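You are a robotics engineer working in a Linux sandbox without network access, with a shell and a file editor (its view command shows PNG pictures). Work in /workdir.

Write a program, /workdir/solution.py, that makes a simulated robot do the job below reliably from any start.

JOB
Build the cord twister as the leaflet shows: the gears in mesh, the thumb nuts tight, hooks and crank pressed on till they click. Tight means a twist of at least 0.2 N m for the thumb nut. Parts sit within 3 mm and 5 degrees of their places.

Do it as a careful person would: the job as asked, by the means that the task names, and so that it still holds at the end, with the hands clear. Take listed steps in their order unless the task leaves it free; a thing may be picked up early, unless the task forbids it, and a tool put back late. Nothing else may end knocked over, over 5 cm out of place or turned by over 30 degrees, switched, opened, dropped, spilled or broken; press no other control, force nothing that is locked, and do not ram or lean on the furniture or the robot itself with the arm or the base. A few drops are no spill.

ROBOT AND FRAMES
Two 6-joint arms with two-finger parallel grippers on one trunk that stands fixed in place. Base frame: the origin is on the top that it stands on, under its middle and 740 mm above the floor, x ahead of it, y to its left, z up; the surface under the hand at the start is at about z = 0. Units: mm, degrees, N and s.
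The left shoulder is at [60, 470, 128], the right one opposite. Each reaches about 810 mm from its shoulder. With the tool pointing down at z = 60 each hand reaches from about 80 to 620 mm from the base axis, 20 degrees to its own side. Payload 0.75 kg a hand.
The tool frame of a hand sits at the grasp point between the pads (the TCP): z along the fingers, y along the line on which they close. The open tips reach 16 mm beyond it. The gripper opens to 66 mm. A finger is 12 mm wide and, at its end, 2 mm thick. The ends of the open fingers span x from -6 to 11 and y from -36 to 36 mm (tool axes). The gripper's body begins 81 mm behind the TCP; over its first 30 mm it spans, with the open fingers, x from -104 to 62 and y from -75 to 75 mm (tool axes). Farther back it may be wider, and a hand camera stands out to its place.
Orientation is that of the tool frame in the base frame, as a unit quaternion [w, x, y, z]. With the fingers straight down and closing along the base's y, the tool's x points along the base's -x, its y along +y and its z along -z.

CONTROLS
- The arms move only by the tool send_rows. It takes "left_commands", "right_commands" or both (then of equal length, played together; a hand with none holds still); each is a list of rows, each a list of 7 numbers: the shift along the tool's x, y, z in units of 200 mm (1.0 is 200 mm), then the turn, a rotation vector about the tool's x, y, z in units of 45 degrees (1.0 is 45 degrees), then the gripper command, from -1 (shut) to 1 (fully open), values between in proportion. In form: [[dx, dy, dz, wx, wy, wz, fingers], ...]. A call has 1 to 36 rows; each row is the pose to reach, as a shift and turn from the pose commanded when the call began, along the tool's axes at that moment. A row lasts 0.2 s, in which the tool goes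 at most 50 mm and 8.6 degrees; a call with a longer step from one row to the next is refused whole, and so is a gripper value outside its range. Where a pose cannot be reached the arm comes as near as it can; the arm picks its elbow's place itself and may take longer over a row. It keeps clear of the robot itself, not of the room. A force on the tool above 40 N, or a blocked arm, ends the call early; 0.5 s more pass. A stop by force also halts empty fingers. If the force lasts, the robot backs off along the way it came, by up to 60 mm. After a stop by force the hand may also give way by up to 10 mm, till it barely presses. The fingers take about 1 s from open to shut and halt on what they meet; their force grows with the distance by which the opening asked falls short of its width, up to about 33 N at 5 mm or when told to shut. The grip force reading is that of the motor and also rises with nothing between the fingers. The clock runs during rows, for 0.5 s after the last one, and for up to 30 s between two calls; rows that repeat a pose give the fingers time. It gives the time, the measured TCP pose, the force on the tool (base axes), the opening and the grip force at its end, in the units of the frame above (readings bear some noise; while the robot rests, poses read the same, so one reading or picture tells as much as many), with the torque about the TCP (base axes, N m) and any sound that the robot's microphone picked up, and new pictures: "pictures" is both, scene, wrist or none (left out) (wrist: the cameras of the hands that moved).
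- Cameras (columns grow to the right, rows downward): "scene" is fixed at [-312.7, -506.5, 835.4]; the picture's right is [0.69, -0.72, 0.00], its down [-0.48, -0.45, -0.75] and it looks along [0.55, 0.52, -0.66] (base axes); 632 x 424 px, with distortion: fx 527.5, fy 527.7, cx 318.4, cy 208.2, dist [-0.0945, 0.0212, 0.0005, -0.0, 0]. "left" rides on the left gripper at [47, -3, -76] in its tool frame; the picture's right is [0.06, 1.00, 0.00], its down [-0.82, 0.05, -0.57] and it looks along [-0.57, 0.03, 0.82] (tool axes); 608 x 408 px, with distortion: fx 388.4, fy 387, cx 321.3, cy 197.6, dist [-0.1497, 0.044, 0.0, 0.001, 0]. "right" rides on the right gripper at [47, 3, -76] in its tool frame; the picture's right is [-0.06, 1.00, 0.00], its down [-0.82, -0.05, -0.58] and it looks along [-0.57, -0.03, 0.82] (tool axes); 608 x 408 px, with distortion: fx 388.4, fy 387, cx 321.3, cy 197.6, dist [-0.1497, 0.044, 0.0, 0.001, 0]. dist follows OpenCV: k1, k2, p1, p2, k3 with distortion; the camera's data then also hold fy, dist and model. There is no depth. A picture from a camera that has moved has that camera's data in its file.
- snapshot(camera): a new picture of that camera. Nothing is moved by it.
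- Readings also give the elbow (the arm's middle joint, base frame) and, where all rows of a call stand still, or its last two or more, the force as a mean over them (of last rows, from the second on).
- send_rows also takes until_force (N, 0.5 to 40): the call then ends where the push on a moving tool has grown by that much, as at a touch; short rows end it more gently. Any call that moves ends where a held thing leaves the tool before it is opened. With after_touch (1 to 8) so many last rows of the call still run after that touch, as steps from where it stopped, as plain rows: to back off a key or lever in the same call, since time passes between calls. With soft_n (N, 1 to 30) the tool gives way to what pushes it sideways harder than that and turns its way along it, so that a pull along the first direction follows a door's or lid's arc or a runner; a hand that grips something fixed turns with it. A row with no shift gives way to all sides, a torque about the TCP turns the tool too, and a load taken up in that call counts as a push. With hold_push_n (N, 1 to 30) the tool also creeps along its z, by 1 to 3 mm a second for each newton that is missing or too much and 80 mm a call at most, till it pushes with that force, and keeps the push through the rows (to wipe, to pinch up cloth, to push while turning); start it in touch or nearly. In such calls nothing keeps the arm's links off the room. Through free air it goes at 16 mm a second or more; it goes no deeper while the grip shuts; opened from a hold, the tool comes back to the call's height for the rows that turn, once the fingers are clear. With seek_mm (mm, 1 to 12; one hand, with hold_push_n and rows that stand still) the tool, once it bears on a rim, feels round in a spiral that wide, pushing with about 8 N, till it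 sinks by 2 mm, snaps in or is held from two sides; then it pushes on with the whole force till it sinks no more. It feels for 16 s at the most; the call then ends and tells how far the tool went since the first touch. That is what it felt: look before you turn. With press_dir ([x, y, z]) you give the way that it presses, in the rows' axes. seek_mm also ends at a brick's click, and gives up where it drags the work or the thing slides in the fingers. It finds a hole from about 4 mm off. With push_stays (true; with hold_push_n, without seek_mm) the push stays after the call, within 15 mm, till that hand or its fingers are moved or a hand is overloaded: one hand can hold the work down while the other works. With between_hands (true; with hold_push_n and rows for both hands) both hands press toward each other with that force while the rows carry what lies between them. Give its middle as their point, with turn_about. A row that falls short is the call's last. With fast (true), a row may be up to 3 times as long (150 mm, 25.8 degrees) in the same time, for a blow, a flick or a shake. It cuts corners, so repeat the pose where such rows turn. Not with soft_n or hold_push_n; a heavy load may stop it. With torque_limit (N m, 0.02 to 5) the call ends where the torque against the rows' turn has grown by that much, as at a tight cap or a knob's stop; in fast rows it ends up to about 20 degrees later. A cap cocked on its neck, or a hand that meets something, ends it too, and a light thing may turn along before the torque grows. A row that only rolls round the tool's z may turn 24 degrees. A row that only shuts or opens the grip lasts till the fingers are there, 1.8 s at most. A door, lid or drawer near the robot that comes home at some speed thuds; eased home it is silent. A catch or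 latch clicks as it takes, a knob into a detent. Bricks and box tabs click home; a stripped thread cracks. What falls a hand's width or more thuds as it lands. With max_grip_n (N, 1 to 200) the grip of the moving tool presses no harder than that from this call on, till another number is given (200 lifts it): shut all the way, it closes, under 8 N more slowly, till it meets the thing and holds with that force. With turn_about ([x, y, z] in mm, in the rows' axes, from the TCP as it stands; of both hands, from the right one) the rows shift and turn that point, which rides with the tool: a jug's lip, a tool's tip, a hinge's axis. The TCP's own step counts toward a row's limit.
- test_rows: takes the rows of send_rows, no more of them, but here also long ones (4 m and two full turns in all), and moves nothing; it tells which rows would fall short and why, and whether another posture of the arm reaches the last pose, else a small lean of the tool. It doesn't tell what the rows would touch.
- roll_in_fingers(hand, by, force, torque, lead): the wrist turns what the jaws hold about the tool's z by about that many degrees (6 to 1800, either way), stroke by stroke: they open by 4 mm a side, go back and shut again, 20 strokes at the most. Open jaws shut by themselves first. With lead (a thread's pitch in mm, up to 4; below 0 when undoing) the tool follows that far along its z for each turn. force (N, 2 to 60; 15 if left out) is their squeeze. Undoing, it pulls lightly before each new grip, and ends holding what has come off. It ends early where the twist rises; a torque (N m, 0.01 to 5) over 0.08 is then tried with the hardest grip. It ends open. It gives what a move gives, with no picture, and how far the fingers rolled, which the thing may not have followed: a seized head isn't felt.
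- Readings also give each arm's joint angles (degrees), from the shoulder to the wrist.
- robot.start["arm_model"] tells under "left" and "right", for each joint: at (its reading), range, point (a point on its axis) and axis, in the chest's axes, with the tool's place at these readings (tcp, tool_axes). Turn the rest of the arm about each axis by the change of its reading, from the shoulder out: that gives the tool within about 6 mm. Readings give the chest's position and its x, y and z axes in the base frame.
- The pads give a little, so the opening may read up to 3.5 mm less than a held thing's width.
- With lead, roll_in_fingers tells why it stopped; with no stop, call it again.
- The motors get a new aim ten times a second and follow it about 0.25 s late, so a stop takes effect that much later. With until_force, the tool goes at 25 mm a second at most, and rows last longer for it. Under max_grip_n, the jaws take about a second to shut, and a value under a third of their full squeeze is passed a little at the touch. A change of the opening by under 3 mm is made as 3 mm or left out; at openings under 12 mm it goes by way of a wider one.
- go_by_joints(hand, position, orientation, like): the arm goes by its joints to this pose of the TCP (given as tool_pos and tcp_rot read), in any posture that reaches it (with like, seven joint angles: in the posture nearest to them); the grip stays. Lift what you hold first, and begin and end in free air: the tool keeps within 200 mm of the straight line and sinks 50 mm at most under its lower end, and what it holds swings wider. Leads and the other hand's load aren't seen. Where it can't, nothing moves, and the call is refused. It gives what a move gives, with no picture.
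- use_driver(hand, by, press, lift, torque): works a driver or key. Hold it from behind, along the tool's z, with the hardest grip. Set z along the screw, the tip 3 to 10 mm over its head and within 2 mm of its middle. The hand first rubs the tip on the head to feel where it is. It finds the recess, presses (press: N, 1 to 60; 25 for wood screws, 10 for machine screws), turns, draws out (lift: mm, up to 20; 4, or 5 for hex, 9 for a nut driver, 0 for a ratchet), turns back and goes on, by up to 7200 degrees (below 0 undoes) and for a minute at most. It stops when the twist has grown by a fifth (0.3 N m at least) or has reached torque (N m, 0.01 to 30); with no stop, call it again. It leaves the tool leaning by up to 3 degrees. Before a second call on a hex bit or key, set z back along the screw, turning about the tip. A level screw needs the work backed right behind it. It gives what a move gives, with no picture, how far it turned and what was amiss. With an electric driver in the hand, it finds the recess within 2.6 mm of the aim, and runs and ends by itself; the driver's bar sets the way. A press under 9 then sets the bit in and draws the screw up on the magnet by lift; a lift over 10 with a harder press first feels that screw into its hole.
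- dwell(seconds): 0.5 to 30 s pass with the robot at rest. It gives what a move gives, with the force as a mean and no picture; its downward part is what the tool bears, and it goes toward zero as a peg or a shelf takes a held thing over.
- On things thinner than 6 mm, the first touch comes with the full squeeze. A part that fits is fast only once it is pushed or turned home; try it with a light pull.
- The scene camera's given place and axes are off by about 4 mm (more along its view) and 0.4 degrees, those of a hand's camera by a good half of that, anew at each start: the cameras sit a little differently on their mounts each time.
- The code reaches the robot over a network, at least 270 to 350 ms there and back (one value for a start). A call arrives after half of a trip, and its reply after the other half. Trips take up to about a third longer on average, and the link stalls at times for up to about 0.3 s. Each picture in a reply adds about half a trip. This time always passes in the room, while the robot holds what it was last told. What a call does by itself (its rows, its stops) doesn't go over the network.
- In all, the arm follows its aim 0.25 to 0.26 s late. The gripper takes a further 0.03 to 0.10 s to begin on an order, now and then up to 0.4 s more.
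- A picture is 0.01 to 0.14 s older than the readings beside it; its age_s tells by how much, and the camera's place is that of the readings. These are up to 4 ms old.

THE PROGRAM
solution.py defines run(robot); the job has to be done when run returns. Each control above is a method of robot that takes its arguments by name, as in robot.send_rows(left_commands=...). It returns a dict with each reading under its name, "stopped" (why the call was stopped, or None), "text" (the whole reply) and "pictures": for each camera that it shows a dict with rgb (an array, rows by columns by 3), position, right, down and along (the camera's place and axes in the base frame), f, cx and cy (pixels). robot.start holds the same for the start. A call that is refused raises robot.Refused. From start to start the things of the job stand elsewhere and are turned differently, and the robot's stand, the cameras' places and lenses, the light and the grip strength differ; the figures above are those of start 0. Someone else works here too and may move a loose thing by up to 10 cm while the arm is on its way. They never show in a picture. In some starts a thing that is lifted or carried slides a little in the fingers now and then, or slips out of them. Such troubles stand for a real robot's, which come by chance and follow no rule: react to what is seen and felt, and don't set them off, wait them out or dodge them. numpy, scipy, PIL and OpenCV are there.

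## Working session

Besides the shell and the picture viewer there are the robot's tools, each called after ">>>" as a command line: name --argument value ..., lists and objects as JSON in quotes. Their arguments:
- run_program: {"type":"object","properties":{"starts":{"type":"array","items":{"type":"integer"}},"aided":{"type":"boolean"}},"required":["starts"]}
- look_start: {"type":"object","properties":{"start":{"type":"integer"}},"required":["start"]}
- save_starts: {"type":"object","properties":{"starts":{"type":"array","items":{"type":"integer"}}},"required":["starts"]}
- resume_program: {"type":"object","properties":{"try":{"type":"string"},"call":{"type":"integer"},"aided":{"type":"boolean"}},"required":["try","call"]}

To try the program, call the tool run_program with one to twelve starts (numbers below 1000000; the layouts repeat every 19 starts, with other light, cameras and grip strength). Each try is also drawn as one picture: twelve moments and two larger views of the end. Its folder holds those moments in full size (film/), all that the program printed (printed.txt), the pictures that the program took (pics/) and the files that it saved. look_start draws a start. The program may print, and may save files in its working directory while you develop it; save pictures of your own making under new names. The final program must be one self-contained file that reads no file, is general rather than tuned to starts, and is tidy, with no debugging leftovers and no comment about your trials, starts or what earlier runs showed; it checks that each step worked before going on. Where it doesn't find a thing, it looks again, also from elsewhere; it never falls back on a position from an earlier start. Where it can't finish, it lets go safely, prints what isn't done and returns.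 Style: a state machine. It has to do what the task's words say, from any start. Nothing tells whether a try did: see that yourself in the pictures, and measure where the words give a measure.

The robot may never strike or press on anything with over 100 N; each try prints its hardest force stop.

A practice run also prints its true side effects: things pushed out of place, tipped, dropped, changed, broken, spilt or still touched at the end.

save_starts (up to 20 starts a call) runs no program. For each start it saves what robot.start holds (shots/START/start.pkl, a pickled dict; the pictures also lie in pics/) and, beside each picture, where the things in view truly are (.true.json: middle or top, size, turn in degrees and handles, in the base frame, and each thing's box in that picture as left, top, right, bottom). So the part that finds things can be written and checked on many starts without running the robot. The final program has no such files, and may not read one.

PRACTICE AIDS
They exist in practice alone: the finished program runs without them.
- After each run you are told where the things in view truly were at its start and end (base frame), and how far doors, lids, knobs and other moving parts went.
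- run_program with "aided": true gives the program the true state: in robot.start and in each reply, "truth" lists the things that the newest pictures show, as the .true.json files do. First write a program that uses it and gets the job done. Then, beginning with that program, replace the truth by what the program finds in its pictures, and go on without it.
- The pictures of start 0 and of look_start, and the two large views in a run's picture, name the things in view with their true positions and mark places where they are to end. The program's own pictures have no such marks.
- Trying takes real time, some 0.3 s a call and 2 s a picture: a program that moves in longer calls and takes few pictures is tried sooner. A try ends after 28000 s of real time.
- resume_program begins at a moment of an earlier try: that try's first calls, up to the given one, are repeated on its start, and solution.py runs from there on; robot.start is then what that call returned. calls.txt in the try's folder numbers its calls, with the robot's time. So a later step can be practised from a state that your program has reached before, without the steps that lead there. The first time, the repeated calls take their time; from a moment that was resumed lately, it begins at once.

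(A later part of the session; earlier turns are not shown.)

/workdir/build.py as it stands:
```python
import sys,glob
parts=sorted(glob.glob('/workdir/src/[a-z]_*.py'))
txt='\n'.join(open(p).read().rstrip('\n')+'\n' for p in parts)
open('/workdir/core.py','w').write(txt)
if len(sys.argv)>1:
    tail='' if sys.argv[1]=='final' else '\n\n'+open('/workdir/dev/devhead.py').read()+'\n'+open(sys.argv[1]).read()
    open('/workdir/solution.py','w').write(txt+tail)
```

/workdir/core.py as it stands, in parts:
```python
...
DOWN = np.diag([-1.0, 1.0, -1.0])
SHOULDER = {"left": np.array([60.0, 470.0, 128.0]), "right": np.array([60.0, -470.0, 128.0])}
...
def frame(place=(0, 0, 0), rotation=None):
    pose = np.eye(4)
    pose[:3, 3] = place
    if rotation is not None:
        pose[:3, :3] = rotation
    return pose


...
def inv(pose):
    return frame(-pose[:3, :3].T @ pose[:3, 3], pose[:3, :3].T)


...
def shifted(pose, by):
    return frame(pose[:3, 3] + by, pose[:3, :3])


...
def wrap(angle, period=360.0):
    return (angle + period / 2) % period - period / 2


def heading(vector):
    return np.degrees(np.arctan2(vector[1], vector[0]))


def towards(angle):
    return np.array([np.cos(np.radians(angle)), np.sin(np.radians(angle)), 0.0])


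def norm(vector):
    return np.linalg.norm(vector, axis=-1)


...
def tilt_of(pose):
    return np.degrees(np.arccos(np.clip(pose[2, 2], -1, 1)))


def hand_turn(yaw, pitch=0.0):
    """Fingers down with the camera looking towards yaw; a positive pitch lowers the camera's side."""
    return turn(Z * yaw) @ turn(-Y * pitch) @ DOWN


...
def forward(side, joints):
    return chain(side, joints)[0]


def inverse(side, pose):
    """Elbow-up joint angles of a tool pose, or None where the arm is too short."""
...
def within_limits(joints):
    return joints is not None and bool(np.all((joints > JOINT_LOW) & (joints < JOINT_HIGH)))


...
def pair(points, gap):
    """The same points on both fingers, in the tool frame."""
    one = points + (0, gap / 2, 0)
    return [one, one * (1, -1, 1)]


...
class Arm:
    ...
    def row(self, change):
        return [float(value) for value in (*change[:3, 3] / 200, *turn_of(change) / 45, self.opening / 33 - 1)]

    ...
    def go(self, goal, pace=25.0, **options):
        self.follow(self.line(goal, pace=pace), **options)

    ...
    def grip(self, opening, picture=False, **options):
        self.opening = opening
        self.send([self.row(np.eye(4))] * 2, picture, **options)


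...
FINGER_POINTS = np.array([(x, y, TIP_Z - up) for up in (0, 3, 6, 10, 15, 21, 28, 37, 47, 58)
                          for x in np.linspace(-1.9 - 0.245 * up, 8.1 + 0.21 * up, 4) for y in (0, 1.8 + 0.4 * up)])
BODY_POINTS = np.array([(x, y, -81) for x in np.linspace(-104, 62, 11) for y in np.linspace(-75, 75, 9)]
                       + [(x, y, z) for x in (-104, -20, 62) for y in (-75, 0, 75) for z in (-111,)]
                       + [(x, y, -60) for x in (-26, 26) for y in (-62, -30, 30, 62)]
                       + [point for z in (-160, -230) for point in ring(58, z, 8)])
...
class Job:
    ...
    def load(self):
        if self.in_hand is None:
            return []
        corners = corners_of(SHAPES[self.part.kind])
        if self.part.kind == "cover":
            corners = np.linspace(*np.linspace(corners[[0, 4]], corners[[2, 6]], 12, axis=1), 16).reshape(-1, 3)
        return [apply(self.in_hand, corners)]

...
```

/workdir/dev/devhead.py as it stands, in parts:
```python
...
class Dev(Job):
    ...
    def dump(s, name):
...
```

View /workdir/start0/pics/000_scene.png

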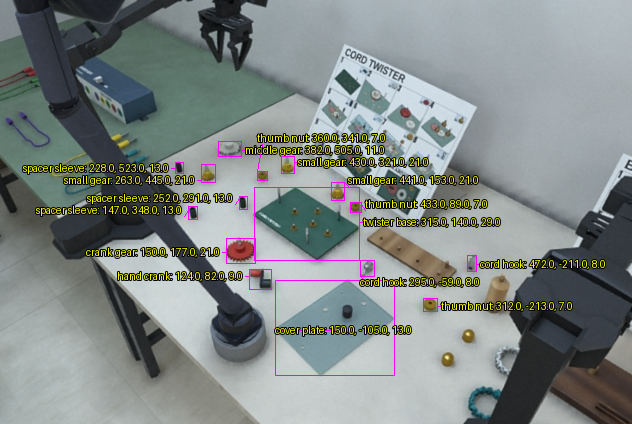

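```bash
cd /workdir; python3 - <<'E'
import pickle,numpy as np
lay=pickle.load(open('tmp/layouts.pkl','rb'))
print(type(lay), len(lay))
for k in (lay if isinstance(lay,dict) else range(len(lay))):
    L=lay[k]
    def f(n): return ' '.join('(%d,%d%s)'%(t['centre'][0],t['centre'][1],(',z%d'%t['centre'][2] if n in('cord hook','hand crank') else '')) for t in L if t['name']==n)
    b=[t for t in L if t['name']=='twister base']
    print(k,'base',f('twister base'),b[0]['yaw'] if b else '', 'hook',f('cord hook'),'crank',f('hand crank'),'nut',f('thumb nut'),'cov',f('cover plate'))
print(sorted({t['name'] for k in lay for t in lay[k]}))
E
cat runs/027_start3/notes.txt | cut -c1-260 | tail -50
```

```text
<class 'dict'> 19
0 base (315,140) -90.0 hook (472,-211,z8) (295,-59,z8) (53,90,z8) crank (124,82,z9) nut (433,89) (360,341) (312,-213) cov (150,-105)
1 base (315,140) -90.0 hook (497,-135,z8) (141,46,z8) (469,-67,z8) crank  nut (203,112) (464,171) (439,37) cov (257,-96)
2 base (317,149) -107.0 hook (447,49,z8) (246,-11,z8) (355,-13,z9) crank  nut (94,60) (166,240) (259,313) cov (157,-194)
3 base (272,140) -85.0 hook (410,-144,z6) (428,66,z8) (452,149,z8) crank (490,-182,z9) nut (286,354) (387,255) (122,27) cov (194,-160)
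4 base (335,126) -90.0 hook (299,-53,z8) (523,-109,z8) (306,-104,z8) crank  nut (221,99) (131,245) (83,327) cov (139,-72)
5 base (299,150) -87.0 hook (467,177,z8) (150,240,z8) (140,145,z8) crank  nut (461,248) (72,220) (450,89) cov (200,-146)
6 base (318,92) -87.0 hook (343,-270,z8) (462,45,z8) (544,-226,z8) crank  nut (463,220) (425,157) (349,320) cov (208,-183)
7 base (311,89) -88.0 hook (437,97,z8) (503,-235,z8) (340,-286,z8) crank  nut (91,200) (310,283) (198,13) cov (193,-159)
8 base (291,143) -87.0 hook (416,209,z8) (151,-10,z8) (76,-28,z8) crank  nut (67,155) (120,114) (175,277) cov (272,-121)
9 base (297,154) -94.0 hook (428,-192,z8) (421,-54,z16) (124,116,z8) crank  nut (363,351) (102,-15) (175,81) cov (261,-126)
10 base (301,72) 4.0 hook (121,-25,z8) (351,-219,z8) (523,-254,z8) crank (476,-192,z9) nut (355,249) (108,191) (54,76) cov (234,-157)
11 base (328,152) -88.0 hook (178,107,z8) (431,-152,z16) (524,-213,z8) crank  nut (434,33) (461,90) (66,186) cov (174,-183)
12 base (319,141) -86.0 hook (312,361,z8) (363,-159,z9) (302,-14,z8) crank  nut (452,99) (225,323) (77,122) cov (213,-152)
13 base (325,143) -90.0 hook (66,72,z8) (470,8,z8) (191,29,z8) crank (410,-152,z14) nut (445,73) (250,-13) (434,123) cov (196,-162)
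14 base (360,130) 163.0 hook (424,289,z8) (105,24,z8) (438,-85,z8) crank  nut (174,113) (238,-3) (297,-66) cov (220,-187)
15 base (277,145) -87.0 hook (456,-95,z8) (383,-215,z8) (456,102,z8) crank  nut (214,515) (172,299) (125,116) cov (196,-136)
16 base (315,140) -90.0 hook (417,-78,z16) (358,-172,z8) (466,31,z8) crank  nut (458,86) (123,143) (202,186) cov (176,-120)
17 base (315,90) -90.0 hook (509,-226,z8) (465,-138,z8) (424,-37,z8) crank  nut (174,273) (194,346) (311,-59) cov (151,-197)
18 base (354,216) -178.0 hook (303,379,z8) (447,44,z8) (488,-106,z8) crank (426,-27,z12) nut (510,523) (208,399) (54,151) cov (265,-12)
['cord hook', 'cover plate', 'crank gear', 'display roll', 'hand crank', 'middle gear', 'peg board', 'small gear', 'spacer sleeve', 'teal bracelet', 'teal plug', 'thumb nut', 'twister base']
305 CHOOSE
305 PLAN
305 left [0, 20, 0] 30 [[ -0.01  -0.17   0.99 214.32]
 [  0.04   0.99   0.17 316.47]
 [ -1.     0.04   0.     9.32]
 [  0.     0.     0.     1.  ]]
305 LOCATE
306  relook hook 0.69 [452.5  147.44   7.3 ] moved [ 0.66 -0.42 -0.39] tilt 88.4 n002
306 GRASP
308  relook hook 0.74 [452.38 146.96   6.76] moved [-0.12 -0.48 -0.54] tilt 89.3 n003
311  gripped 14.7
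312  hold 0.82 n70 [ 0.04  0.16 -0.47 -0.19  0.13 -0.85] sd [0.34 0.1  0.26 0.27 0.76 0.8 ] gap 14.7 n004
312 PUT_DOWN
313  hold 0.74 n60 [ 0.18 -0.01 -0.08 -0.06 -0.08  0.54] sd [0.4  0.1  0.27 0.34 1.22 1.  ] gap 14.7 n005
317 PLAN
317 left [180, 50, 0.0] 30 None
317 LOCATE
319  relook hook 0.75 [235.03 315.49   7.82] moved [-0.99 -4.22 -1.52] tilt 89.1 n006
319 GRASP
321  relook hook 0.72 [235.27 315.38   8.33] moved [ 0.24 -0.11  0.51] tilt 89.7 n007
328  gripped 15.0
329  hold 0.86 n64 [-0.31  0.2  -0.36  0.2   0.82  1.13] sd [0.11 0.13 0.78 0.26 0.45 0.88] gap 14.7 n008
329 CARRY
331  hold 0.83 n59 [ 0.17 -0.08 -0.07 -0.18 -0.26  0.58] sd [0.1  0.16 0.78 0.29 0.47 0.9 ] gap 14.7 n009
331  base 0.44 n139 [-0.41 -0.7  -1.7  -0.07  0.12  0.31] n010
331 tool tilt 39.288586740489734 [-46.34  38.58  66.1  -31.9  101.67 -49.99]
334  over [ 0.09  0.01 56.34]
335  down 52 [-0.28 -0.2  50.57] [0.5, -1.3, 1.8] [([277.0, 74.0, 73.0], 1, -145.0, [52.0, 94.0])] None 14.7
336  down 49 [ 0.22  0.23 49.76] [2.9, -4.6, -2.5] [([277.0, 74.0, 72.0], 1, -145.0, [51.0, 93.0])] None 14.7
337  down 46 [ 1.33  1.14 45.91] [2.2, -2.3, 1.2] [([278.0, 73.0, 68.0], 1, -145.0, [47.0, 89.0])] None 14.7
337  hold 0.80 n62 [ 0.13  0.02 -0.18 -0.03  0.28 -0.19] sd [0.12 0.14 0.71 0.26 0.43 0.87] gap 14.7 n011
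338  down 43 [ 0.3  -0.18 45.67] [-0.8, 2.0, 3.9] [([277.0, 74.0, 68.0], 1, -145.0, [47.0, 89.0])] None 14.7
339  down 40 [ 0.18 -0.27 45.47] [-1.9, 4.2, 10.1] [([277.0, 74.0, 68.0], 1, -145.0, [47.0, 89.0])] None 14.7
340  down 37 [ 0.18 -0.34 44.56] [4.5, -0.7, 18.3] [([277.0, 74.0, 67.0], 1, -145.0, [46.0, 88.0])] None 14.7
340  hold 0.77 n56 [ 0.07 -0.06 -0.11 -0.15  0.16  0.36] sd [0.13 0.16 0.73 0.29 0.46 0.91] gap 14.7 n012
341  down 34 [ 0.99  0.17 43.76] [3.0, 2.7, 26.6] [([277.0, 73.0, 67.0], 1, -146.0, [46.0, 88.0])] None 15.0
342  down 31 [ 1.07  0.38 39.35] [2.3, 3.1, 35.2] [([278.0, 73.0, 67.0], 1, -147.0, [46.0, 88.0])] None 14.4
Traceback (most recent call last):
  File "solution.py", line 1553, in drive
    if then: then(job)
             ~~~~^^^^^
  File "solution.py", line 1576, in then
    arm.go(job.tool_at(job.local_base, height), pace=6, picture=True)
    ~~~~~~^^^^^^^^^^^^^^^^^^^^^^^^^^^^^^^^^^^^^^^^^^^^^^^^^^^^^^^^^^^
  File "solution.py", line 643, in go
    self.follow(self.line(goal, pace=pace), **options)
    ~~~~~~~~~~~^^^^^^^^^^^^^^^^^^^^^^^^^^^^^^^^^^^^^^^
  File "solution.py", line 630, in follow
    raise Trouble(f"the {self.side} arm was stopped: {self.reply['stopped']}")
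<run_path>.Trouble: the left arm was stopped: stopped in row 3 (left hand): the force on the tool passed its limit at 43 N (the readings are from after the stop); the commanded pose is now the measured one
```

```bash
cd /workdir; python3 - <<'E'
import pickle,glob
L=pickle.load(open('runs/027_start3/log.pkl','rb'))
for i,e in enumerate(L):
    if e['o'].get('heard'): print(i,repr(e['o']['heard']),e['o']['text'][-300:])
print([k for k in L[5]['o']])
L=pickle.load(open('runs/014_start8/log.pkl','rb'))
for i,e in enumerate(L):
    ks=[k for k in e['o'] if 'reach' in k]
    if ks: print(i,ks,e['o'][ks[0]],len(e['args'].get('left_commands',[])),e['o']['left_tool_pos'],e['o']['left_joint angles'],'\n',e['o']['text'][:500])
import collections
c=collections.Counter()
for f in glob.glob('runs/01[4-9]*/log.pkl')+glob.glob('runs/02*/log.pkl'):
    for e in pickle.load(open(f,'rb')):
        for k in e['o']:
            if not k.startswith(('left_','right_','chest')): c[k+(':'+str(e['o'][k])[:90] if k in('heard','stopped') else '')]+=1
print(c)
E
grep -h ' built' runs/014_start[245]/notes.txt | cut -c1-120 | awk 'NR%3==0' | head -30; grep -h 'choice' runs/01[4-7]*/notes.txt | grep -o 'cpu.*' | sort | uniq -c
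```

```text
38 'snap' ht_grip_force: 0.1
right_joint angles: [13.5, -27.5, 0.0, 118.6, -0.5, 89.3, 11.9]
right_elbow: [-23.1, -490.2, 422.1]
left joints allow a turn about the tool's z of: [220.0, -120.0]
chest position: [0.1, -0.1, 127.8]
chest axes: [[1.0, 0.0, 0.0002], [0.0, 1.0, 0.0], [-0.0002, 0.0, 1.0]]
heard: snap
['stopped', 'text', 'time', 'left_tool_pos', 'left_tcp_rot', 'left_ft_force', 'left_torque', 'left_finger_gap', 'left_grip_force', 'left_joint angles', 'left_elbow', 'right_tool_pos', 'right_tcp_rot', 'right_ft_force', 'right_torque', 'right_finger_gap', 'right_grip_force', 'right_joint angles', 'right_elbow', "left joints allow a turn about the tool's z of", 'chest position', 'chest axes', 'truth', 'pictures']
155 ['left hand out of reach, approached as far as the arm can'] row 11 (row 11: the arm would meet the robot's body; short by 17.0 mm and 0.0 degrees) 12 [130.9, 365.5, 101.4] [49.7, -27.7, 0.0, 143.2, 3.9, 81.5, 2.0] 
 time: 438.1
left_tool_pos: [130.9, 365.5, 101.4]
left_tcp_rot: [-0.147, 0.391, 0.908, 0.035]
left_ft_force: [-0.6, -1.0, 1.9]
left_torque: [0.1, 0.01, 0.04]
left_finger_gap: 65.6
left_grip_force: 0.0
left_joint angles: [49.7, -27.7, 0.0, 143.2, 3.9, 81.5, 2.0]
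left_elbow: [3.9, 536.0, 420.8]
left hand out of reach, approached as far as the arm can: row 11 (row 11: the arm would meet the robot's body; short by 17.0 mm and 0.0 degrees)
right_tool_pos: [277.4, -418.5, 216.1]
right_tcp_rot: [0.021, 
156 ['left hand out of reach, approached as far as the arm can'] row 1 (row 1: the arm would meet the robot's body; short by 18.0 mm and 0.0 degrees) 3 [130.7, 365.9, 100.9] [49.7, -27.7, 0.0, 143.4, 3.9, 81.5, 2.0] 
 time: 439.9
left_tool_pos: [130.7, 365.9, 100.9]
left_tcp_rot: [-0.148, 0.391, 0.908, 0.035]
left_ft_force: [1.1, -0.8, 2.6]
left_torque: [0.02, 0.02, -0.07]
left_finger_gap: 29.6
left_grip_force: 0.0
left_joint angles: [49.7, -27.7, 0.0, 143.4, 3.9, 81.5, 2.0]
left_elbow: [3.9, 536.0, 420.8]
left hand out of reach, approached as far as the arm can: row 1 (row 1: the arm would meet the robot's body; short by 18.0 mm and 0.0 degrees)
right_tool_pos: [277.4, -418.5, 216.1]
right_tcp_rot: [0.021, -
157 ['left hand out of reach, approached as far as the arm can'] row 1 (row 1: the arm would meet the robot's body; short by 13.0 mm and 0.0 degrees) 4 [130.5, 365.8, 99.6] [49.7, -27.6, 0.0, 143.6, 3.9, 81.1, 2.0] 
 time: 441.1
left_tool_pos: [130.5, 365.8, 99.6]
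left_tcp_rot: [-0.147, 0.39, 0.908, 0.036]
left_ft_force: [-0.6, -1.4, 3.4]
left_torque: [0.09, 0.03, -0.06]
left_finger_gap: 29.6
left_grip_force: 0.0
left_joint angles: [49.7, -27.6, 0.0, 143.6, 3.9, 81.1, 2.0]
left_elbow: [4.0, 536.0, 421.9]
left hand out of reach, approached as far as the arm can: row 1 (row 1: the arm would meet the robot's body; short by 13.0 mm and 0.0 degrees)
right_tool_pos: [277.4, -418.5, 216.1]
right_tcp_rot: [0.021, -0
158 ['left hand out of reach, approached as far as the arm can'] row 1 (row 1: the arm would meet the robot's body; short by 5.0 mm and 0.0 degrees) 7 [130.4, 365.9, 99.4] [49.7, -27.6, 0.0, 143.6, 3.9, 81.1, 2.0] 
 time: 442.4
left_tool_pos: [130.4, 365.9, 99.4]
left_tcp_rot: [-0.147, 0.39, 0.908, 0.036]
left_ft_force: [0.6, -1.8, 1.8]
left_torque: [0.06, 0.05, -0.05]
left_finger_gap: 29.6
left_grip_force: 0.0
left_joint angles: [49.7, -27.6, 0.0, 143.6, 3.9, 81.1, 2.0]
left_elbow: [4.0, 536.0, 421.9]
left hand out of reach, approached as far as the arm can: row 1 (row 1: the arm would meet the robot's body; short by 5.0 mm and 0.0 degrees)
right_tool_pos: [277.4, -418.5, 216.1]
right_tcp_rot: [0.021, -0.0
159 ['left hand out of reach, approached as far as the arm can'] row 1 (row 1: the arm would meet the robot's body; short by 5.0 mm and 0.0 degrees) 7 [130.4, 366.0, 99.3] [49.7, -27.6, 0.0, 143.6, 3.9, 81.1, 2.0] 
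 time: 443.5
left_tool_pos: [130.4, 366.0, 99.3]
left_tcp_rot: [-0.147, 0.39, 0.908, 0.036]
left_ft_force: [-0.5, 0.2, 2.2]
left_torque: [0.05, 0.06, -0.04]
left_finger_gap: 29.6
left_grip_force: 0.1
left_joint angles: [49.7, -27.6, 0.0, 143.6, 3.9, 81.1, 2.0]
left_elbow: [4.0, 536.0, 421.9]
left hand out of reach, approached as far as the arm can: row 1 (row 1: the arm would meet the robot's body; short by 5.0 mm and 0.0 degrees)
right_tool_pos: [277.4, -418.5, 216.1]
right_tcp_rot: [0.021, -0.0
Counter({'text': 2151, 'truth': 2151, 'pictures': 2151, 'time': 2144, 'stopped:None': 2138, "left joints allow a turn about the tool's z of": 1964, "right joints allow a turn about the tool's z of": 160, 'arm_model': 21, 'stopped:stopped in row 4 (left hand): the torque grew by the amount asked; the commanded pose is n': 8, 'stopped in row 4 (left hand)': 8, 'fingers rolled': 6, 'strokes': 6, 'taken': 6, 'left hand out of reach, approached as far as the arm can': 5, 'every row is in reach': 1, 'stopped:it turns too hard, or the strokes slip, at about 0.24 N m': 1, 'heard:snap': 1, 'stopped:stopped in row 3 (left hand): the force on the tool passed its limit at 43 N (the readings': 1, 'stops so far': 1, 'stopped in row 3 (left hand)': 1, 'stopped:stopped in row 9 (left hand): the held thing left the tool; the commanded pose is now the ': 1, 'stopped in row 9 (left hand)': 1, 'stopped:stopped in row 10 (left hand): the torque grew by the amount asked; the commanded pose is ': 1, 'stopped in row 10 (left hand)': 1, 'stopped:stopped in row 1 (left hand): the held thing left the tool; the commanded pose is now the ': 1, 'stopped in row 1 (left hand)': 1})
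78  built crank gear 0.89 n177 [ 0.7   0.13  0.09  0.26 -0.41  0.29]
99  built small gear 0.80 n63 [ 0.05 -0.05  0.63  0.09 -0.53  1.18]
117  built small gear 0.78 n61 [ 0.06 -0.04  0.64  0.25 -0.46  0.17]
140  built crank gear 0.90 n186 [ 0.57  0.15 -0.09  0.34 -0.35  0.04]
140  built small gear 0.90 n99 [ 0.59  0.63 -0.93 -0.03 -0.29 -0.25]
157  built small gear 0.79 n62 [ 0.02 -0.01  0.68 -0.07 -0.42  0.24]
157  built sleeve 0.70 n19 [-0.38 -0.21  0.31 -0.04 -0.38 -0.2 ]
176  built small gear 0.80 n64 [ 0.02 -0.02  0.73  0.09 -0.56 -0.14]
176  built sleeve 0.90 n36 [-0.13  0.11  0.14 -0.2   0.06  0.56]
196  built small gear 0.81 n64 [ 0.02  0.01  0.77  0.25 -0.34 -0.2 ]
196  built sleeve 1.00 n12 [-0.01 -0.01 -0.39 -0.04 -0.01  0.06]
76  built crank gear 0.87 n195 [ 0.25 -0.27  0.5   0.29 -0.57 -0.3 ]
100  built small gear 0.79 n58 [ 0.8   0.7  -0.29 -0.   -0.44  0.9 ]
117  built small gear 0.84 n64 [-0.07  0.18  0.66 -0.09 -0.43  0.59]
134  built crank gear 0.89 n198 [ 0.09 -0.1   0.62  0.29 -0.48 -0.08]
134  built small gear 0.84 n93 [-0.6   0.17  2.02  0.09 -0.6  -3.12]
153  built small gear 0.87 n62 [ 0.07  0.64  0.48  0.32 -0.42 -0.21]
153  built sleeve 0.60 n26 [ 0.02 -0.04  0.09 -0.28  0.06  0.01]
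174  built small gear 0.84 n63 [ 0.1   0.6   0.69  0.24 -0.27  0.  ]
174  built sleeve 0.87 n34 [-0.09  0.11 -0.2  -0.09  0.07  0.18]
191  built small gear 0.82 n63 [ 0.11  0.54  0.48  0.13 -0.41  0.32]
191  built sleeve 0.81 n21 [ 0.79 -0.16 -0.69  0.08  0.11 -0.06]
81  built crank gear 0.89 n195 [ 0.14  0.43  0.14  0.25 -0.53  0.49]
104  built small gear 0.91 n67 [ 0.01 -0.06  0.84  0.02 -0.61 -1.91]
128  built small gear 0.88 n66 [ 0.02 -0.02  0.86 -0.05 -0.6  -0.46]
150  built crank gear 0.91 n193 [ 0.14  0.46  0.18  0.21 -0.22 -0.04]
150  built small gear 0.83 n84 [ 0.16  0.48  0.47 -0.15 -0.66  1.31]
172  built small gear 0.89 n63 [ 0.86  0.52 -0.33  0.08 -0.47 -0.63]
172  built sleeve 0.64 n27 [-0.76 -0.03  0.16 -0.34  0.08 -0.17]
193  built small gear 0.86 n64 [ 0.01 -0.02  0.71 -0.09 -0.51  0.72]
      1 cpu 0.0
     48 cpu 0.1
      2 cpu 0.2
```

```bash
cd /workdir; cat > dev/e7.py <<'E'
def run(robot):
    import re
    job = Job(robot); arm = job.left; rng = np.random.default_rng(1); out = []
    arm.go(frame((260, 300, 200), DOWN))
    start = forward('left', arm.joints)
    for k in range(420):
        if k % 2: r = rng.uniform(110, 210); a = rng.uniform(-120, 40); xy = SHOULDER['left'][:2] + r * towards(a)[:2]
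        else: r = rng.uniform(70, 190); a = rng.uniform(-30, 100); xy = r * towards(a)[:2]
        for _ in range(50):
            goal = frame((*xy, 25), hand_turn(rng.uniform(0, 360), rng.choice([0, 0, 15, -15, 30, -30, 50])))
            js = [inverse('left', shifted(goal, Z * h)) for h in (100, 75, 50, 25, 0)]
            if all(within_limits(j) for j in js): break
        else: continue
        mid = js[0].copy(); mid[1:5] = arm.joints[1:5]
        path = list(np.linspace(arm.joints, mid, 10)[1:]) + list(np.linspace(mid, js[0], 6)[1:]) + js[1:]
        rows = [arm.row(inv(start) @ forward('left', j)) for j in path]
        try: o = robot.test_rows(left_commands=rows)
        except robot.Refused as e: out.append((goal, js, 'REF ' + str(e))); continue
        out.append((goal, js, o['text']))
    _pickle.dump(out, open('map.pkl', 'wb'))
E
python3 build.py dev/e7.py
```

```text
(no output)
```

>>> run_program --starts '[3]' --aided true

```text
start 3: the program ran to its end; ended at 143 s after 421 calls; force stops 0; side effects: none; picture: runs/028_start3/film.png
truly, at the start (base frame, mm): twister base middle [272.0, 140.0, 29.0], turned -85.0 degrees; middle gear middle [222.0, 508.0, 11.0], turned -104.0 degrees; crank gear middle [211.0, 410.0, 21.0], turned 64.0 degrees; small gear middle [461.0, 243.0, 21.0], turned 106.0 degrees; spacer sleeve middle [454.0, 6.0, 13.0], turned -75.0 degrees; small gear middle [409.0, 539.0, 21.0], turned -161.0 degrees; spacer sleeve middle [282.0, 404.0, 13.0], turned -16.0 degrees; small gear middle [449.0, 306.0, 21.0], turned 15.0 degrees; spacer sleeve middle [396.0, 320.0, 13.0], turned 67.0 degrees; cover plate middle [194.0, -160.0, 13.0], turned 61.0 degrees; thumb nut middle [286.0, 354.0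, 7.0], turned -171.0 degrees; cord hook middle [410.0, -144.0, 6.0], turned 2.0 degrees; thumb nut middle [387.0, 255.0, 7.0], turned 79.0 degrees; cord hook middle [428.0, 66.0, 8.0], turned -159.0 degrees; cord hook middle [452.0, 149.0, 8.0], turned 34.0 degrees; hand crank middle [490.0, -182.0, 9.0], turned -104.0 degrees
truly, at the end (base frame, mm): twister base middle [272.0, 140.0, 29.0], turned -85.0 degrees; middle gear middle [222.0, 508.0, 11.0], turned -104.0 degrees; crank gear middle [211.0, 410.0, 21.0], turned 64.0 degrees; small gear middle [461.0, 243.0, 21.0], turned 106.0 degrees; spacer sleeve middle [454.0, 6.0, 13.0], turned -75.0 degrees; small gear middle [409.0, 539.0, 21.0], turned -161.0 degrees; spacer sleeve middle [282.0, 404.0, 13.0], turned -16.0 degrees; small gear middle [449.0, 306.0, 21.0], turned 15.0 degrees; spacer sleeve middle [396.0, 320.0, 13.0], turned 67.0 degrees; cover plate middle [194.0, -160.0, 13.0], turned 61.0 degrees; thumb nut middle [286.0, 354.0, 7.0], turned -171.0 degrees; thumb nut middle [387.0, 255.0, 7.0], turned 79.0 degrees; cord hook middle [428.0, 66.0, 8.0], turned -159.0 degrees; thumb nut middle [122.0, 27.0, 7.0], turned -167.0 degrees; cord hook middle [452.0, 149.0, 8.0], turned 34.0 degrees; hand crank middle [490.0, -182.0, 9.0], turned -104.0 degrees
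```

```bash
cd /workdir; cat > tmp/map.py <<'E'
from dv import *
import re
M=pickle.load(open('runs/028_start3/map.pkl','rb'))
print(len(M)); import collections
print(collections.Counter(re.sub(r'[\d.]+','#',m[2])[:150] for m in M).most_common(8))
for m in M[:12]: print(m[0][:2,3],m[2][:400])
E
PYTHONPATH=$PYTHONPATH:. python3 tmp/map.py
```

```text
420
[('every row is in reach', 193), ("left hand would fall short: row #, #, # (row #: the arm would meet the robot's body; short by # mm and # degrees; no clear posture reaches the last po", 42), ("left hand would fall short: row #, #, #, # (row #: the arm would meet the robot's body; short by # mm and # degrees; no clear posture reaches the last", 36), ("left hand would fall short: row #, # (row #: the arm would meet the robot's body; short by # mm and # degrees; no clear posture reaches the last pose ", 34), ("left hand would fall short: row # (row #: the arm would meet the robot's body; short by # mm and # degrees; no clear posture reaches the last pose fro", 28), ('left hand would fall short: row #, #, #, #, #, #, #, #, #, #, #, # (row #: joint # at its end (# is at the shoulder); short by # mm and # degrees; ano', 15), ('left hand would fall short: row #, #, #, #, #, #, #, #, #, #, # (row #: joint # at its end (# is at the shoulder); short by # mm and # degrees; no cle', 13), ('left hand would fall short: row #, #, #, #, #, #, #, #, #, # (row #: joint # at its end (# is at the shoulder); short by # mm and # degrees; another p', 12)]
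[ -8.16 131.16] every row is in reach
[146.4  358.34] left hand would fall short: row 16, 17, 18 (row 16: the arm would meet the robot's body; short by 24.0 mm and 0.0 degrees; no clear posture reaches the last pose from here)
[122.96 103.03] left hand would fall short: row 7, 8, 9, 10, 11, 12, 13, 14, 15, 16, 17, 18 (row 7: joint 6 at its end (1 is at the shoulder); short by 6.0 mm and 72.0 degrees; another posture of the arm reaches the last pose)
[154.91 366.64] left hand would fall short: row 16, 17, 18 (row 16: the arm would meet the robot's body; short by 23.0 mm and 0.0 degrees; no clear posture reaches the last pose from here)
[118.15  -7.33] left hand would fall short: row 9, 10, 11, 12, 13, 14, 15, 16, 17, 18 (row 9: joint 6 at its end (1 is at the shoulder); short by 6.0 mm and 82.0 degrees; another posture of the arm reaches the last pose)
[265.66 455.5 ] every row is in reach
[148.68 112.4 ] every row is in reach
[231.87 482.83] left hand would fall short: row 17, 18 (row 17: the arm would meet the robot's body; short by 18.0 mm and 0.0 degrees; no clear posture reaches the last pose from here; it does with the tool turned by [19.0, 17.0, 15.0] degrees about the base axes)
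[58.32 46.75] left hand would fall short: row 9, 10, 11, 12, 13, 14, 15, 16, 17, 18 (row 9: joint 6 at its end (1 is at the shoulder); short by 4.0 mm and 59.0 degrees; no clear posture reaches the last pose from here)
[170.92 435.27] left hand would fall short: row 16, 17, 18 (row 16: the arm would meet the robot's body; short by 24.0 mm and 0.0 degrees; no clear posture reaches the last pose from here)
[18.99 99.41] left hand would fall short: row 9, 10, 11, 12, 13, 18 (row 9: joint 6 at its end (1 is at the shoulder); short by 7.0 mm and 77.0 degrees; no clear posture reaches the last pose from here; it does with the tool turned by [-9.0, -11.0, 5.0] degrees about the base axes)
[221.08 471.36] left hand would fall short: row 17, 18 (row 17: the arm would meet the robot's body; short by 3.0 mm and 0.0 degrees; no clear posture reaches the last pose from here; it does with the tool turned by [-12.0, 9.0, 0.0] degrees about the base axes)
```

```bash
cd /workdir; cat > tmp/map.py <<'E'
from dv import *
import re
M=pickle.load(open('runs/028_start3/map.pkl','rb'))
D=[];why=collections.Counter()
for goal,js,t in M:
    P=[forward('left',j) for j in js]
    if 'every row' in t: D+=[(p,0) for p in P];continue
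    m=re.search(r'row ([\d, ]+) \(row (\d+): ([^;]*); short by ([\d.]+)',t)
    if not m: print(t);continue
    why[m[3]]+=1
    first=int(m[2])
    if 'body' in m[3] and first>=14:
        D+=[(p,0) for p in P[:first-14]]+[(p,1) for p in P[first-14:first-13]]
        if first>14: D[-1]=(D[-1][0],1)
print(why)
for name,c in (('shoulder',SHOULDER['left'][:2]),('trunk',np.zeros(2))):
    S=[(p,l) for p,l in D if norm(p[:2,3]-c)<230]
    P=np.array([p for p,l in S]);y=np.array([l for p,l in S]);print(name,len(y),y.sum())
    from scipy.optimize import differential_evolution
    def gap(v):
        H=v[0];out=[]
        for x,yy,z,r in v[1:].reshape(-1,4):
            for sg in (1,-1):
                q=P[:,:3,:3]@np.array([x,sg*yy,z])+P[:,:3,3]
                out.append(np.hypot(norm(q[:,:2]-c),np.maximum(q[:,2]-H,0))-r)
        return np.min(out,0)
    def loss(v):
        g=gap(v);return np.log1p(np.exp(np.clip(np.where(y,g,-g)/3,-30,8))).sum()
    for n in (1,2,3):
        r=differential_evolution(loss,[(0,500)]+[(-100,80),(0,70),(-250,20),(20,200)]*n,seed=1,maxiter=250,popsize=12,tol=1e-4,polish=True)
        g=gap(r.x);print(n,r.x.round(),round(r.fun,1),'wrong',((g<0)!=y).sum(), 'worst miss',g[y==1].max().round(1))
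pickle.dump(D,open('tmp/mapD.pkl','wb'))
E
time PYTHONPATH=$PYTHONPATH:. python3 tmp/map.py
```

```text
Counter({"the arm would meet the robot's body": 152, 'joint 6 at its end (1 is at the shoulder)': 75})
shoulder 693 120
1 [ 31.  -1.  31. -50. 157.] 163.4 wrong 60 worst miss 21.3
2 [  30.    0.   33.  -49.  155. -100.    0.  -94.  115.] 155.7 wrong 61 worst miss 21.0
3 [  29.    1.   33.  -44.  153.   49.   10. -150.  145.  -68.    0.  -93.  136.] 150.2 wrong 61 worst miss 19.7
trunk 757 30
1 [ 64.  -3.  13. -56.  91.] 98.8 wrong 22 worst miss 67.8
2 [  64.   -3.   13.  -56.   91.    7.    3. -213.  106.] 90.8 wrong 21 worst miss 67.8
3 [  67. -100.    0.  -88.   54.    8.    5. -223.  107.    0.   20.  -53.   84.] 72.6 wrong 16 worst miss 69.5
real	0m33.826s
user	0m35.244s
sys	0m0.052s
```

```bash
cd /workdir; cat > tmp/map2.py <<'E'
from dv import *
import re
M=pickle.load(open('runs/028_start3/map.pkl','rb'))
for name,c in (('shoulder',SHOULDER['left'][:2]),('trunk',np.zeros(2))):
  rows=[]
  for goal,js,t in M:
    d=goal[:2,3]-c
    if norm(d)>230: continue
    m=re.search(r'row ([\d, ]+) \(row (\d+): ([^;]*); short by ([\d.]+)',t)
    if m and 'body' not in m[3]: continue
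    z=0 if not m else (25+25*(18-int(m[2]))+float(m[4]) if int(m[2])>14 else 999)
    yaw=heading(np.cross(goal[:3,1],Z));pitch=(180-tilt_of(goal))*np.sign(-goal[2,0])
    rows.append((round(norm(d)),round(heading(d)),round(wrap(yaw-heading(d))),round(pitch),z))
  print(name)
  for p in (0,15,-15,30,-30,50):
    R=sorted(r for r in rows if r[3]==p); print(p,' '.join('r%d/a%d/y%d:%d'%(r[0],r[1],r[2],r[4]) for r in R if name=='shoulder' and p in(0,15,-15) or name=='trunk' and r[0]<140))
E
PYTHONPATH=$PYTHONPATH:. python3 tmp/map2.py
```

```text
shoulder
0 r113/a4/y-104:103 r116/a-17/y-36:99 r117/a-109/y141:107 r118/a17/y-67:103 r120/a-63/y140:104 r121/a-37/y128:99 r123/a-84/y-73:108 r123/a-45/y-68:99 r126/a-70/y-98:107 r129/a-61/y67:99 r129/a-57/y141:79 r131/a29/y-166:79 r133/a17/y9:84 r136/a-118/y82:107 r137/a-14/y-13:57 r139/a33/y-156:76 r144/a-114/y162:36 r147/a-55/y-120:90 r151/a-96/y100:89 r154/a9/y75:87 r157/a-20/y-94:81 r159/a-86/y134:61 r160/a-108/y84:76 r162/a8/y-47:44 r164/a-52/y96:65 r165/a-90/y123:59 r165/a6/y62:66 r166/a25/y-75:77 r172/a-27/y-86:45 r173/a40/y103:63 r174/a-58/y71:0 r174/a8/y136:0 r179/a-37/y148:0 r184/a-35/y26:0 r184/a35/y-33:0 r186/a-95/y-46:0 r186/a-46/y30:0 r190/a26/y-29:0 r191/a6/y-36:0 r192/a-72/y-59:0 r193/a30/y-65:0 r202/a12/y-54:0 r203/a20/y29:0 r205/a-84/y142:0 r207/a26/y27:0
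15 r112/a-71/y71:107 r114/a-104/y-68:110 r114/a-43/y110:101 r114/a3/y83:105 r123/a19/y102:105 r127/a0/y92:105 r129/a34/y-104:106 r131/a-52/y-49:101 r131/a7/y48:105 r134/a-41/y-131:102 r138/a26/y37:105 r140/a10/y158:0 r143/a-5/y121:98 r146/a-74/y-27:65 r146/a0/y-97:96 r148/a-47/y142:0 r152/a-61/y-1:33 r157/a-28/y159:0 r158/a-12/y-63:79 r162/a6/y-118:61 r165/a28/y-27:51 r166/a-21/y111:55 r170/a-62/y18:0 r173/a-62/y-24:0 r181/a1/y27:0 r183/a-24/y127:0 r185/a-100/y30:0 r185/a-63/y-25:0 r195/a-65/y152:0 r200/a38/y82:0 r202/a7/y7:0 r206/a-78/y-25:0 r206/a33/y-106:0
-15 r110/a-10/y-38:99 r112/a19/y149:104 r114/a13/y5:103 r116/a14/y-72:103 r122/a-82/y103:106 r126/a20/y134:103 r126/a25/y-51:103 r127/a-41/y-81:99 r130/a39/y48:104 r133/a-31/y104:99 r138/a-99/y115:106 r138/a-16/y-4:0 r138/a34/y38:103 r141/a-52/y62:99 r142/a37/y102:104 r144/a35/y3:0 r145/a0/y-79:97 r147/a0/y47:87 r147/a19/y-49:98 r149/a-66/y21:0 r152/a-14/y-135:68 r154/a-27/y-40:37 r155/a-80/y-88:69 r159/a35/y67:91 r161/a0/y53:53 r164/a-41/y115:72 r167/a-99/y-3:0 r168/a-35/y42:0 r169/a13/y-30:0 r170/a11/y59:47 r171/a-6/y36:0 r176/a-110/y-69:0 r177/a31/y54:0 r179/a11/y90:0 r182/a14/y88:0 r184/a31/y54:0 r189/a40/y131:44 r190/a-15/y-125:0 r193/a-110/y144:0 r193/a8/y112:0 r201/a19/y-147:0 r203/a-83/y-16:0 r204/a10/y-17:0
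30 
-30 
50 
trunk
0 r72/a-9/y46:64 r74/a11/y-138:59 r77/a-26/y43:61 r96/a35/y1:0 r97/a-15/y-141:0 r97/a77/y145:999 r98/a20/y-146:0 r101/a-20/y67:29 r104/a66/y-119:0 r104/a93/y-107:32 r112/a66/y-28:0 r114/a-22/y-107:0 r114/a28/y-172:41 r115/a26/y-43:0 r118/a93/y140:999 r122/a59/y-3:0 r127/a1/y-86:0 r127/a20/y-159:0 r127/a47/y-87:0 r128/a17/y179:0 r128/a68/y-18:0 r131/a-11/y-90:0 r132/a-14/y15:0 r134/a-22/y-120:0 r137/a49/y-92:0 r139/a75/y-138:0
15 r72/a8/y-86:92 r80/a90/y134:999 r83/a28/y12:53 r84/a44/y-143:0 r88/a-4/y-123:43 r89/a-28/y63:66 r98/a-25/y-57:53 r99/a61/y10:43 r99/a70/y-131:0 r100/a42/y-126:0 r101/a-14/y27:0 r106/a20/y40:0 r113/a-2/y65:0 r116/a35/y-29:0 r123/a24/y-129:0 r125/a74/y162:0 r127/a66/y-126:0
-15 r72/a9/y49:61 r75/a-18/y15:0 r81/a88/y-176:90 r88/a-26/y-22:0 r88/a-17/y-125:999 r98/a-28/y-115:49 r103/a15/y-17:0 r104/a-16/y-79:0 r108/a60/y4:0 r114/a85/y-165:53 r118/a6/y13:0 r125/a4/y-17:0 r135/a-2/y-77:0 r139/a-19/y-138:0 r139/a49/y-93:0
30 r74/a-6/y-111:75 r76/a20/y-157:0 r94/a4/y-46:80 r95/a-12/y-161:0 r119/a73/y145:0 r137/a11/y-68:0 r137/a25/y-55:0
-30 r70/a56/y4:0 r74/a-25/y41:59 r91/a52/y19:0 r94/a-16/y66:31 r100/a-20/y7:0 r101/a4/y31:0 r113/a17/y158:999 r114/a37/y-99:0 r117/a97/y128:103 r122/a-30/y106:0 r123/a-3/y-31:0 r128/a19/y-155:0 r131/a72/y117:0 r131/a94/y-42:0
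50 r102/a86/y-120:0 r108/a45/y-55:999 r124/a-11/y35:999 r124/a26/y29:66 r128/a-23/y-35:54
```

```bash
cd /workdir; cat > dev/e7.py <<'E'
def run(robot):
    import re
    job = Job(robot); arm = job.left; rng = np.random.default_rng(2); out = []
    arm.opening = 30
    arm.go(frame((260, 300, 200), DOWN)); arm.grip(30)
    start = forward('left', arm.joints)
    for k in range(400):
        if k % 2: r = rng.uniform(115, 165); a = rng.uniform(-120, 40); xy = SHOULDER['left'][:2] + r * towards(a)[:2]
        else: r = rng.uniform(75, 135); a = rng.uniform(-30, 100); xy = r * towards(a)[:2]
        for _ in range(50):
            goal = frame((*xy, 15), hand_turn(a + rng.choice([0, 180]) + rng.normal() * 40, rng.choice([0, 0, 15, -15, 30, -30, 45, -45])))
            js = [inverse('left', shifted(goal, Z * h)) for h in (100, 75, 50, 25, 0)]
            if all(within_limits(j) for j in js) and abs(js[0][5] - arm.joints[5]) < 170: break
        else: continue
        mid = js[0].copy(); mid[1:5] = arm.joints[1:5]
        path = list(np.linspace(arm.joints, mid, 10)[1:]) + list(np.linspace(mid, js[0], 6)[1:]) + js[1:]
        rows = [arm.row(inv(start) @ forward('left', j)) for j in path]
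        try: o = robot.test_rows(left_commands=rows)
        except robot.Refused as e: out.append((goal, js, 'REF ' + str(e))); continue
        out.append((goal, js, o['text']))
    _pickle.dump(out, open('map.pkl', 'wb'))
E
python3 build.py dev/e7.py
cat > tmp/map3.py <<'E'
from dv import *
import re
def data(run):
    M=pickle.load(open(f'runs/{run}/map.pkl','rb'));D=[]
    for goal,js,t in M:
        P=[forward('left',j) for j in js]
        if 'every row' in t: D+=[(p,0) for p in P];continue
        m=re.search(r'row ([\d, ]+) \(row (\d+): ([^;]*); short by ([\d.]+)',t)
        if not m: continue
        first=int(m[2])
        if 'body' in m[3] and first>=14:
            D+=[(p,0) for p in P[:first-14]]+[(p,1) for p in P[first-14:first-13]]
    return D
if __name__=='__main__':
  from scipy.optimize import differential_evolution
  for run in sys.argv[1:]:
    D=data(run)
    for name,c in (('shoulder',SHOULDER['left'][:2]),('trunk',np.zeros(2))):
        S=[(p,l) for p,l in D if norm(p[:2,3]-c)<230]
        P=np.array([p for p,l in S]);y=np.array([l for p,l in S])
        for op in (66,30):
            pts=np.vstack([*pair(FINGER_POINTS,op),BODY_POINTS]);Q=np.einsum('nij,kj->nki',P[:,:3,:3],pts)+P[:,None,:3,3];r=norm(Q[...,:2]-c);z=Q[...,2]
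            def gap(v): return np.minimum(np.maximum(r-v[0],z-v[1]),np.maximum(r-v[2],z-v[3])).min(1)
            def loss(v):
                g=gap(v);return np.log1p(np.exp(np.clip(np.where(y,g,-g)/2,-30,8))).sum()
            R=differential_evolution(loss,[(40,150),(20,150),(0,100),(100,500)],seed=1,maxiter=40,popsize=8)
            g=gap(R.x);print(run,name,len(y),y.sum(),op,R.x.round(),round(R.fun,1),'wrong',((g<0)!=y).sum(),'misses',np.sort(g[y==1])[-6:].round(), 'false',np.sort(g[y==0])[:4].round())
E
```

```text
(no output)
```

>>> run_program --starts '[3]' --aided true

```text
start 3: the program ran to its end; ended at 138 s after 402 calls; force stops 0; side effects: none; picture: runs/029_start3/film.png
truly, at the start (base frame, mm): twister base middle [272.0, 140.0, 29.0], turned -85.0 degrees; middle gear middle [222.0, 508.0, 11.0], turned -104.0 degrees; crank gear middle [211.0, 410.0, 21.0], turned 64.0 degrees; small gear middle [461.0, 243.0, 21.0], turned 106.0 degrees; spacer sleeve middle [454.0, 6.0, 13.0], turned -75.0 degrees; small gear middle [409.0, 539.0, 21.0], turned -161.0 degrees; spacer sleeve middle [282.0, 404.0, 13.0], turned -16.0 degrees; small gear middle [449.0, 306.0, 21.0], turned 15.0 degrees; spacer sleeve middle [396.0, 320.0, 13.0], turned 67.0 degrees; cover plate middle [194.0, -160.0, 13.0], turned 61.0 degrees; thumb nut middle [286.0, 354.0, 7.0], turned -171.0 degrees; cord hook middle [410.0, -144.0, 6.0], turned 2.0 degrees; thumb nut middle [387.0, 255.0, 7.0], turned 79.0 degrees; cord hook middle [428.0, 66.0, 8.0], turned -159.0 degrees; cord hook middle [452.0, 149.0, 8.0], turned 34.0 degrees; hand crank middle [490.0, -182.0, 9.0], turned -104.0 degrees
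truly, at the end (base frame, mm): twister base middle [272.0, 140.0, 29.0], turned -85.0 degrees; middle gear middle [222.0, 508.0, 11.0], turned -104.0 degrees; crank gear middle [211.0, 410.0, 21.0], turned 64.0 degrees; small gear middle [461.0, 243.0, 21.0], turned 106.0 degrees; spacer sleeve middle [454.0, 6.0, 13.0], turned -75.0 degrees; small gear middle [409.0, 539.0, 21.0], turned -161.0 degrees; spacer sleeve middle [282.0, 404.0, 13.0], turned -16.0 degrees; small gear middle [449.0, 306.0, 21.0], turned 15.0 degrees; spacer sleeve middle [396.0, 320.0, 13.0], turned 67.0 degrees; cover plate middle [194.0, -160.0, 13.0], turned 61.0 degrees; thumb nut middle [286.0, 354.0, 7.0], turned -171.0 degrees; thumb nut middle [387.0, 255.0, 7.0], turned 79.0 degrees; cord hook middle [428.0, 66.0, 8.0], turned -159.0 degrees; thumb nut middle [122.0, 27.0, 7.0], turned -167.0 degrees; cord hook middle [452.0, 149.0, 8.0], turned 34.0 degrees; hand crank middle [490.0, -182.0, 9.0], turned -104.0 degrees
```

```bash
cd /workdir; PYTHONPATH=$PYTHONPATH:. python3 tmp/map3.py 028_start3 029_start3
```

```text
028_start3 shoulder 693 120 66 [114.  83.  29. 157.] 165.5 wrong 74 misses [ 4.  4.  4.  4.  5. 11.] false [-28. -28. -19. -15.]
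028_start3 shoulder 693 120 30 [125.  82.  29. 158.] 218.4 wrong 84 misses [ 6.  6.  7.  8. 10. 11.] false [-28. -28. -18. -17.]
028_start3 trunk 757 30 66 [ 58.  38.   2. 216.] 93.5 wrong 32 misses [ 8. 11. 12. 14. 15. 28.] false [-8. -1. -1. -1.]
028_start3 trunk 757 30 30 [ 61.  42.   2. 216.] 110.1 wrong 40 misses [ 8.  9. 10. 12. 15. 28.] false [-12.  -5.  -2.  -1.]
029_start3 shoulder 681 139 66 [105.  84.  18. 155.] 212.5 wrong 78 misses [10. 11. 12. 12. 13. 15.] false [-12.  -9.  -7.  -7.]
029_start3 shoulder 681 139 30 [115.  79.  14. 165.] 137.5 wrong 56 misses [ 5.  6.  7.  8. 12. 20.] false [-6. -5. -4. -4.]
029_start3 trunk 676 61 66 [ 48.  53.   4. 406.] 159.4 wrong 69 misses [ 8.  8.  9. 11. 15. 19.] false [-5. -4. -4. -4.]
029_start3 trunk 676 61 30 [ 55.  55.   4. 486.] 154.2 wrong 50 misses [ 8.  9.  9.  9. 15. 19.] false [-10.  -6.  -6.  -3.]
```

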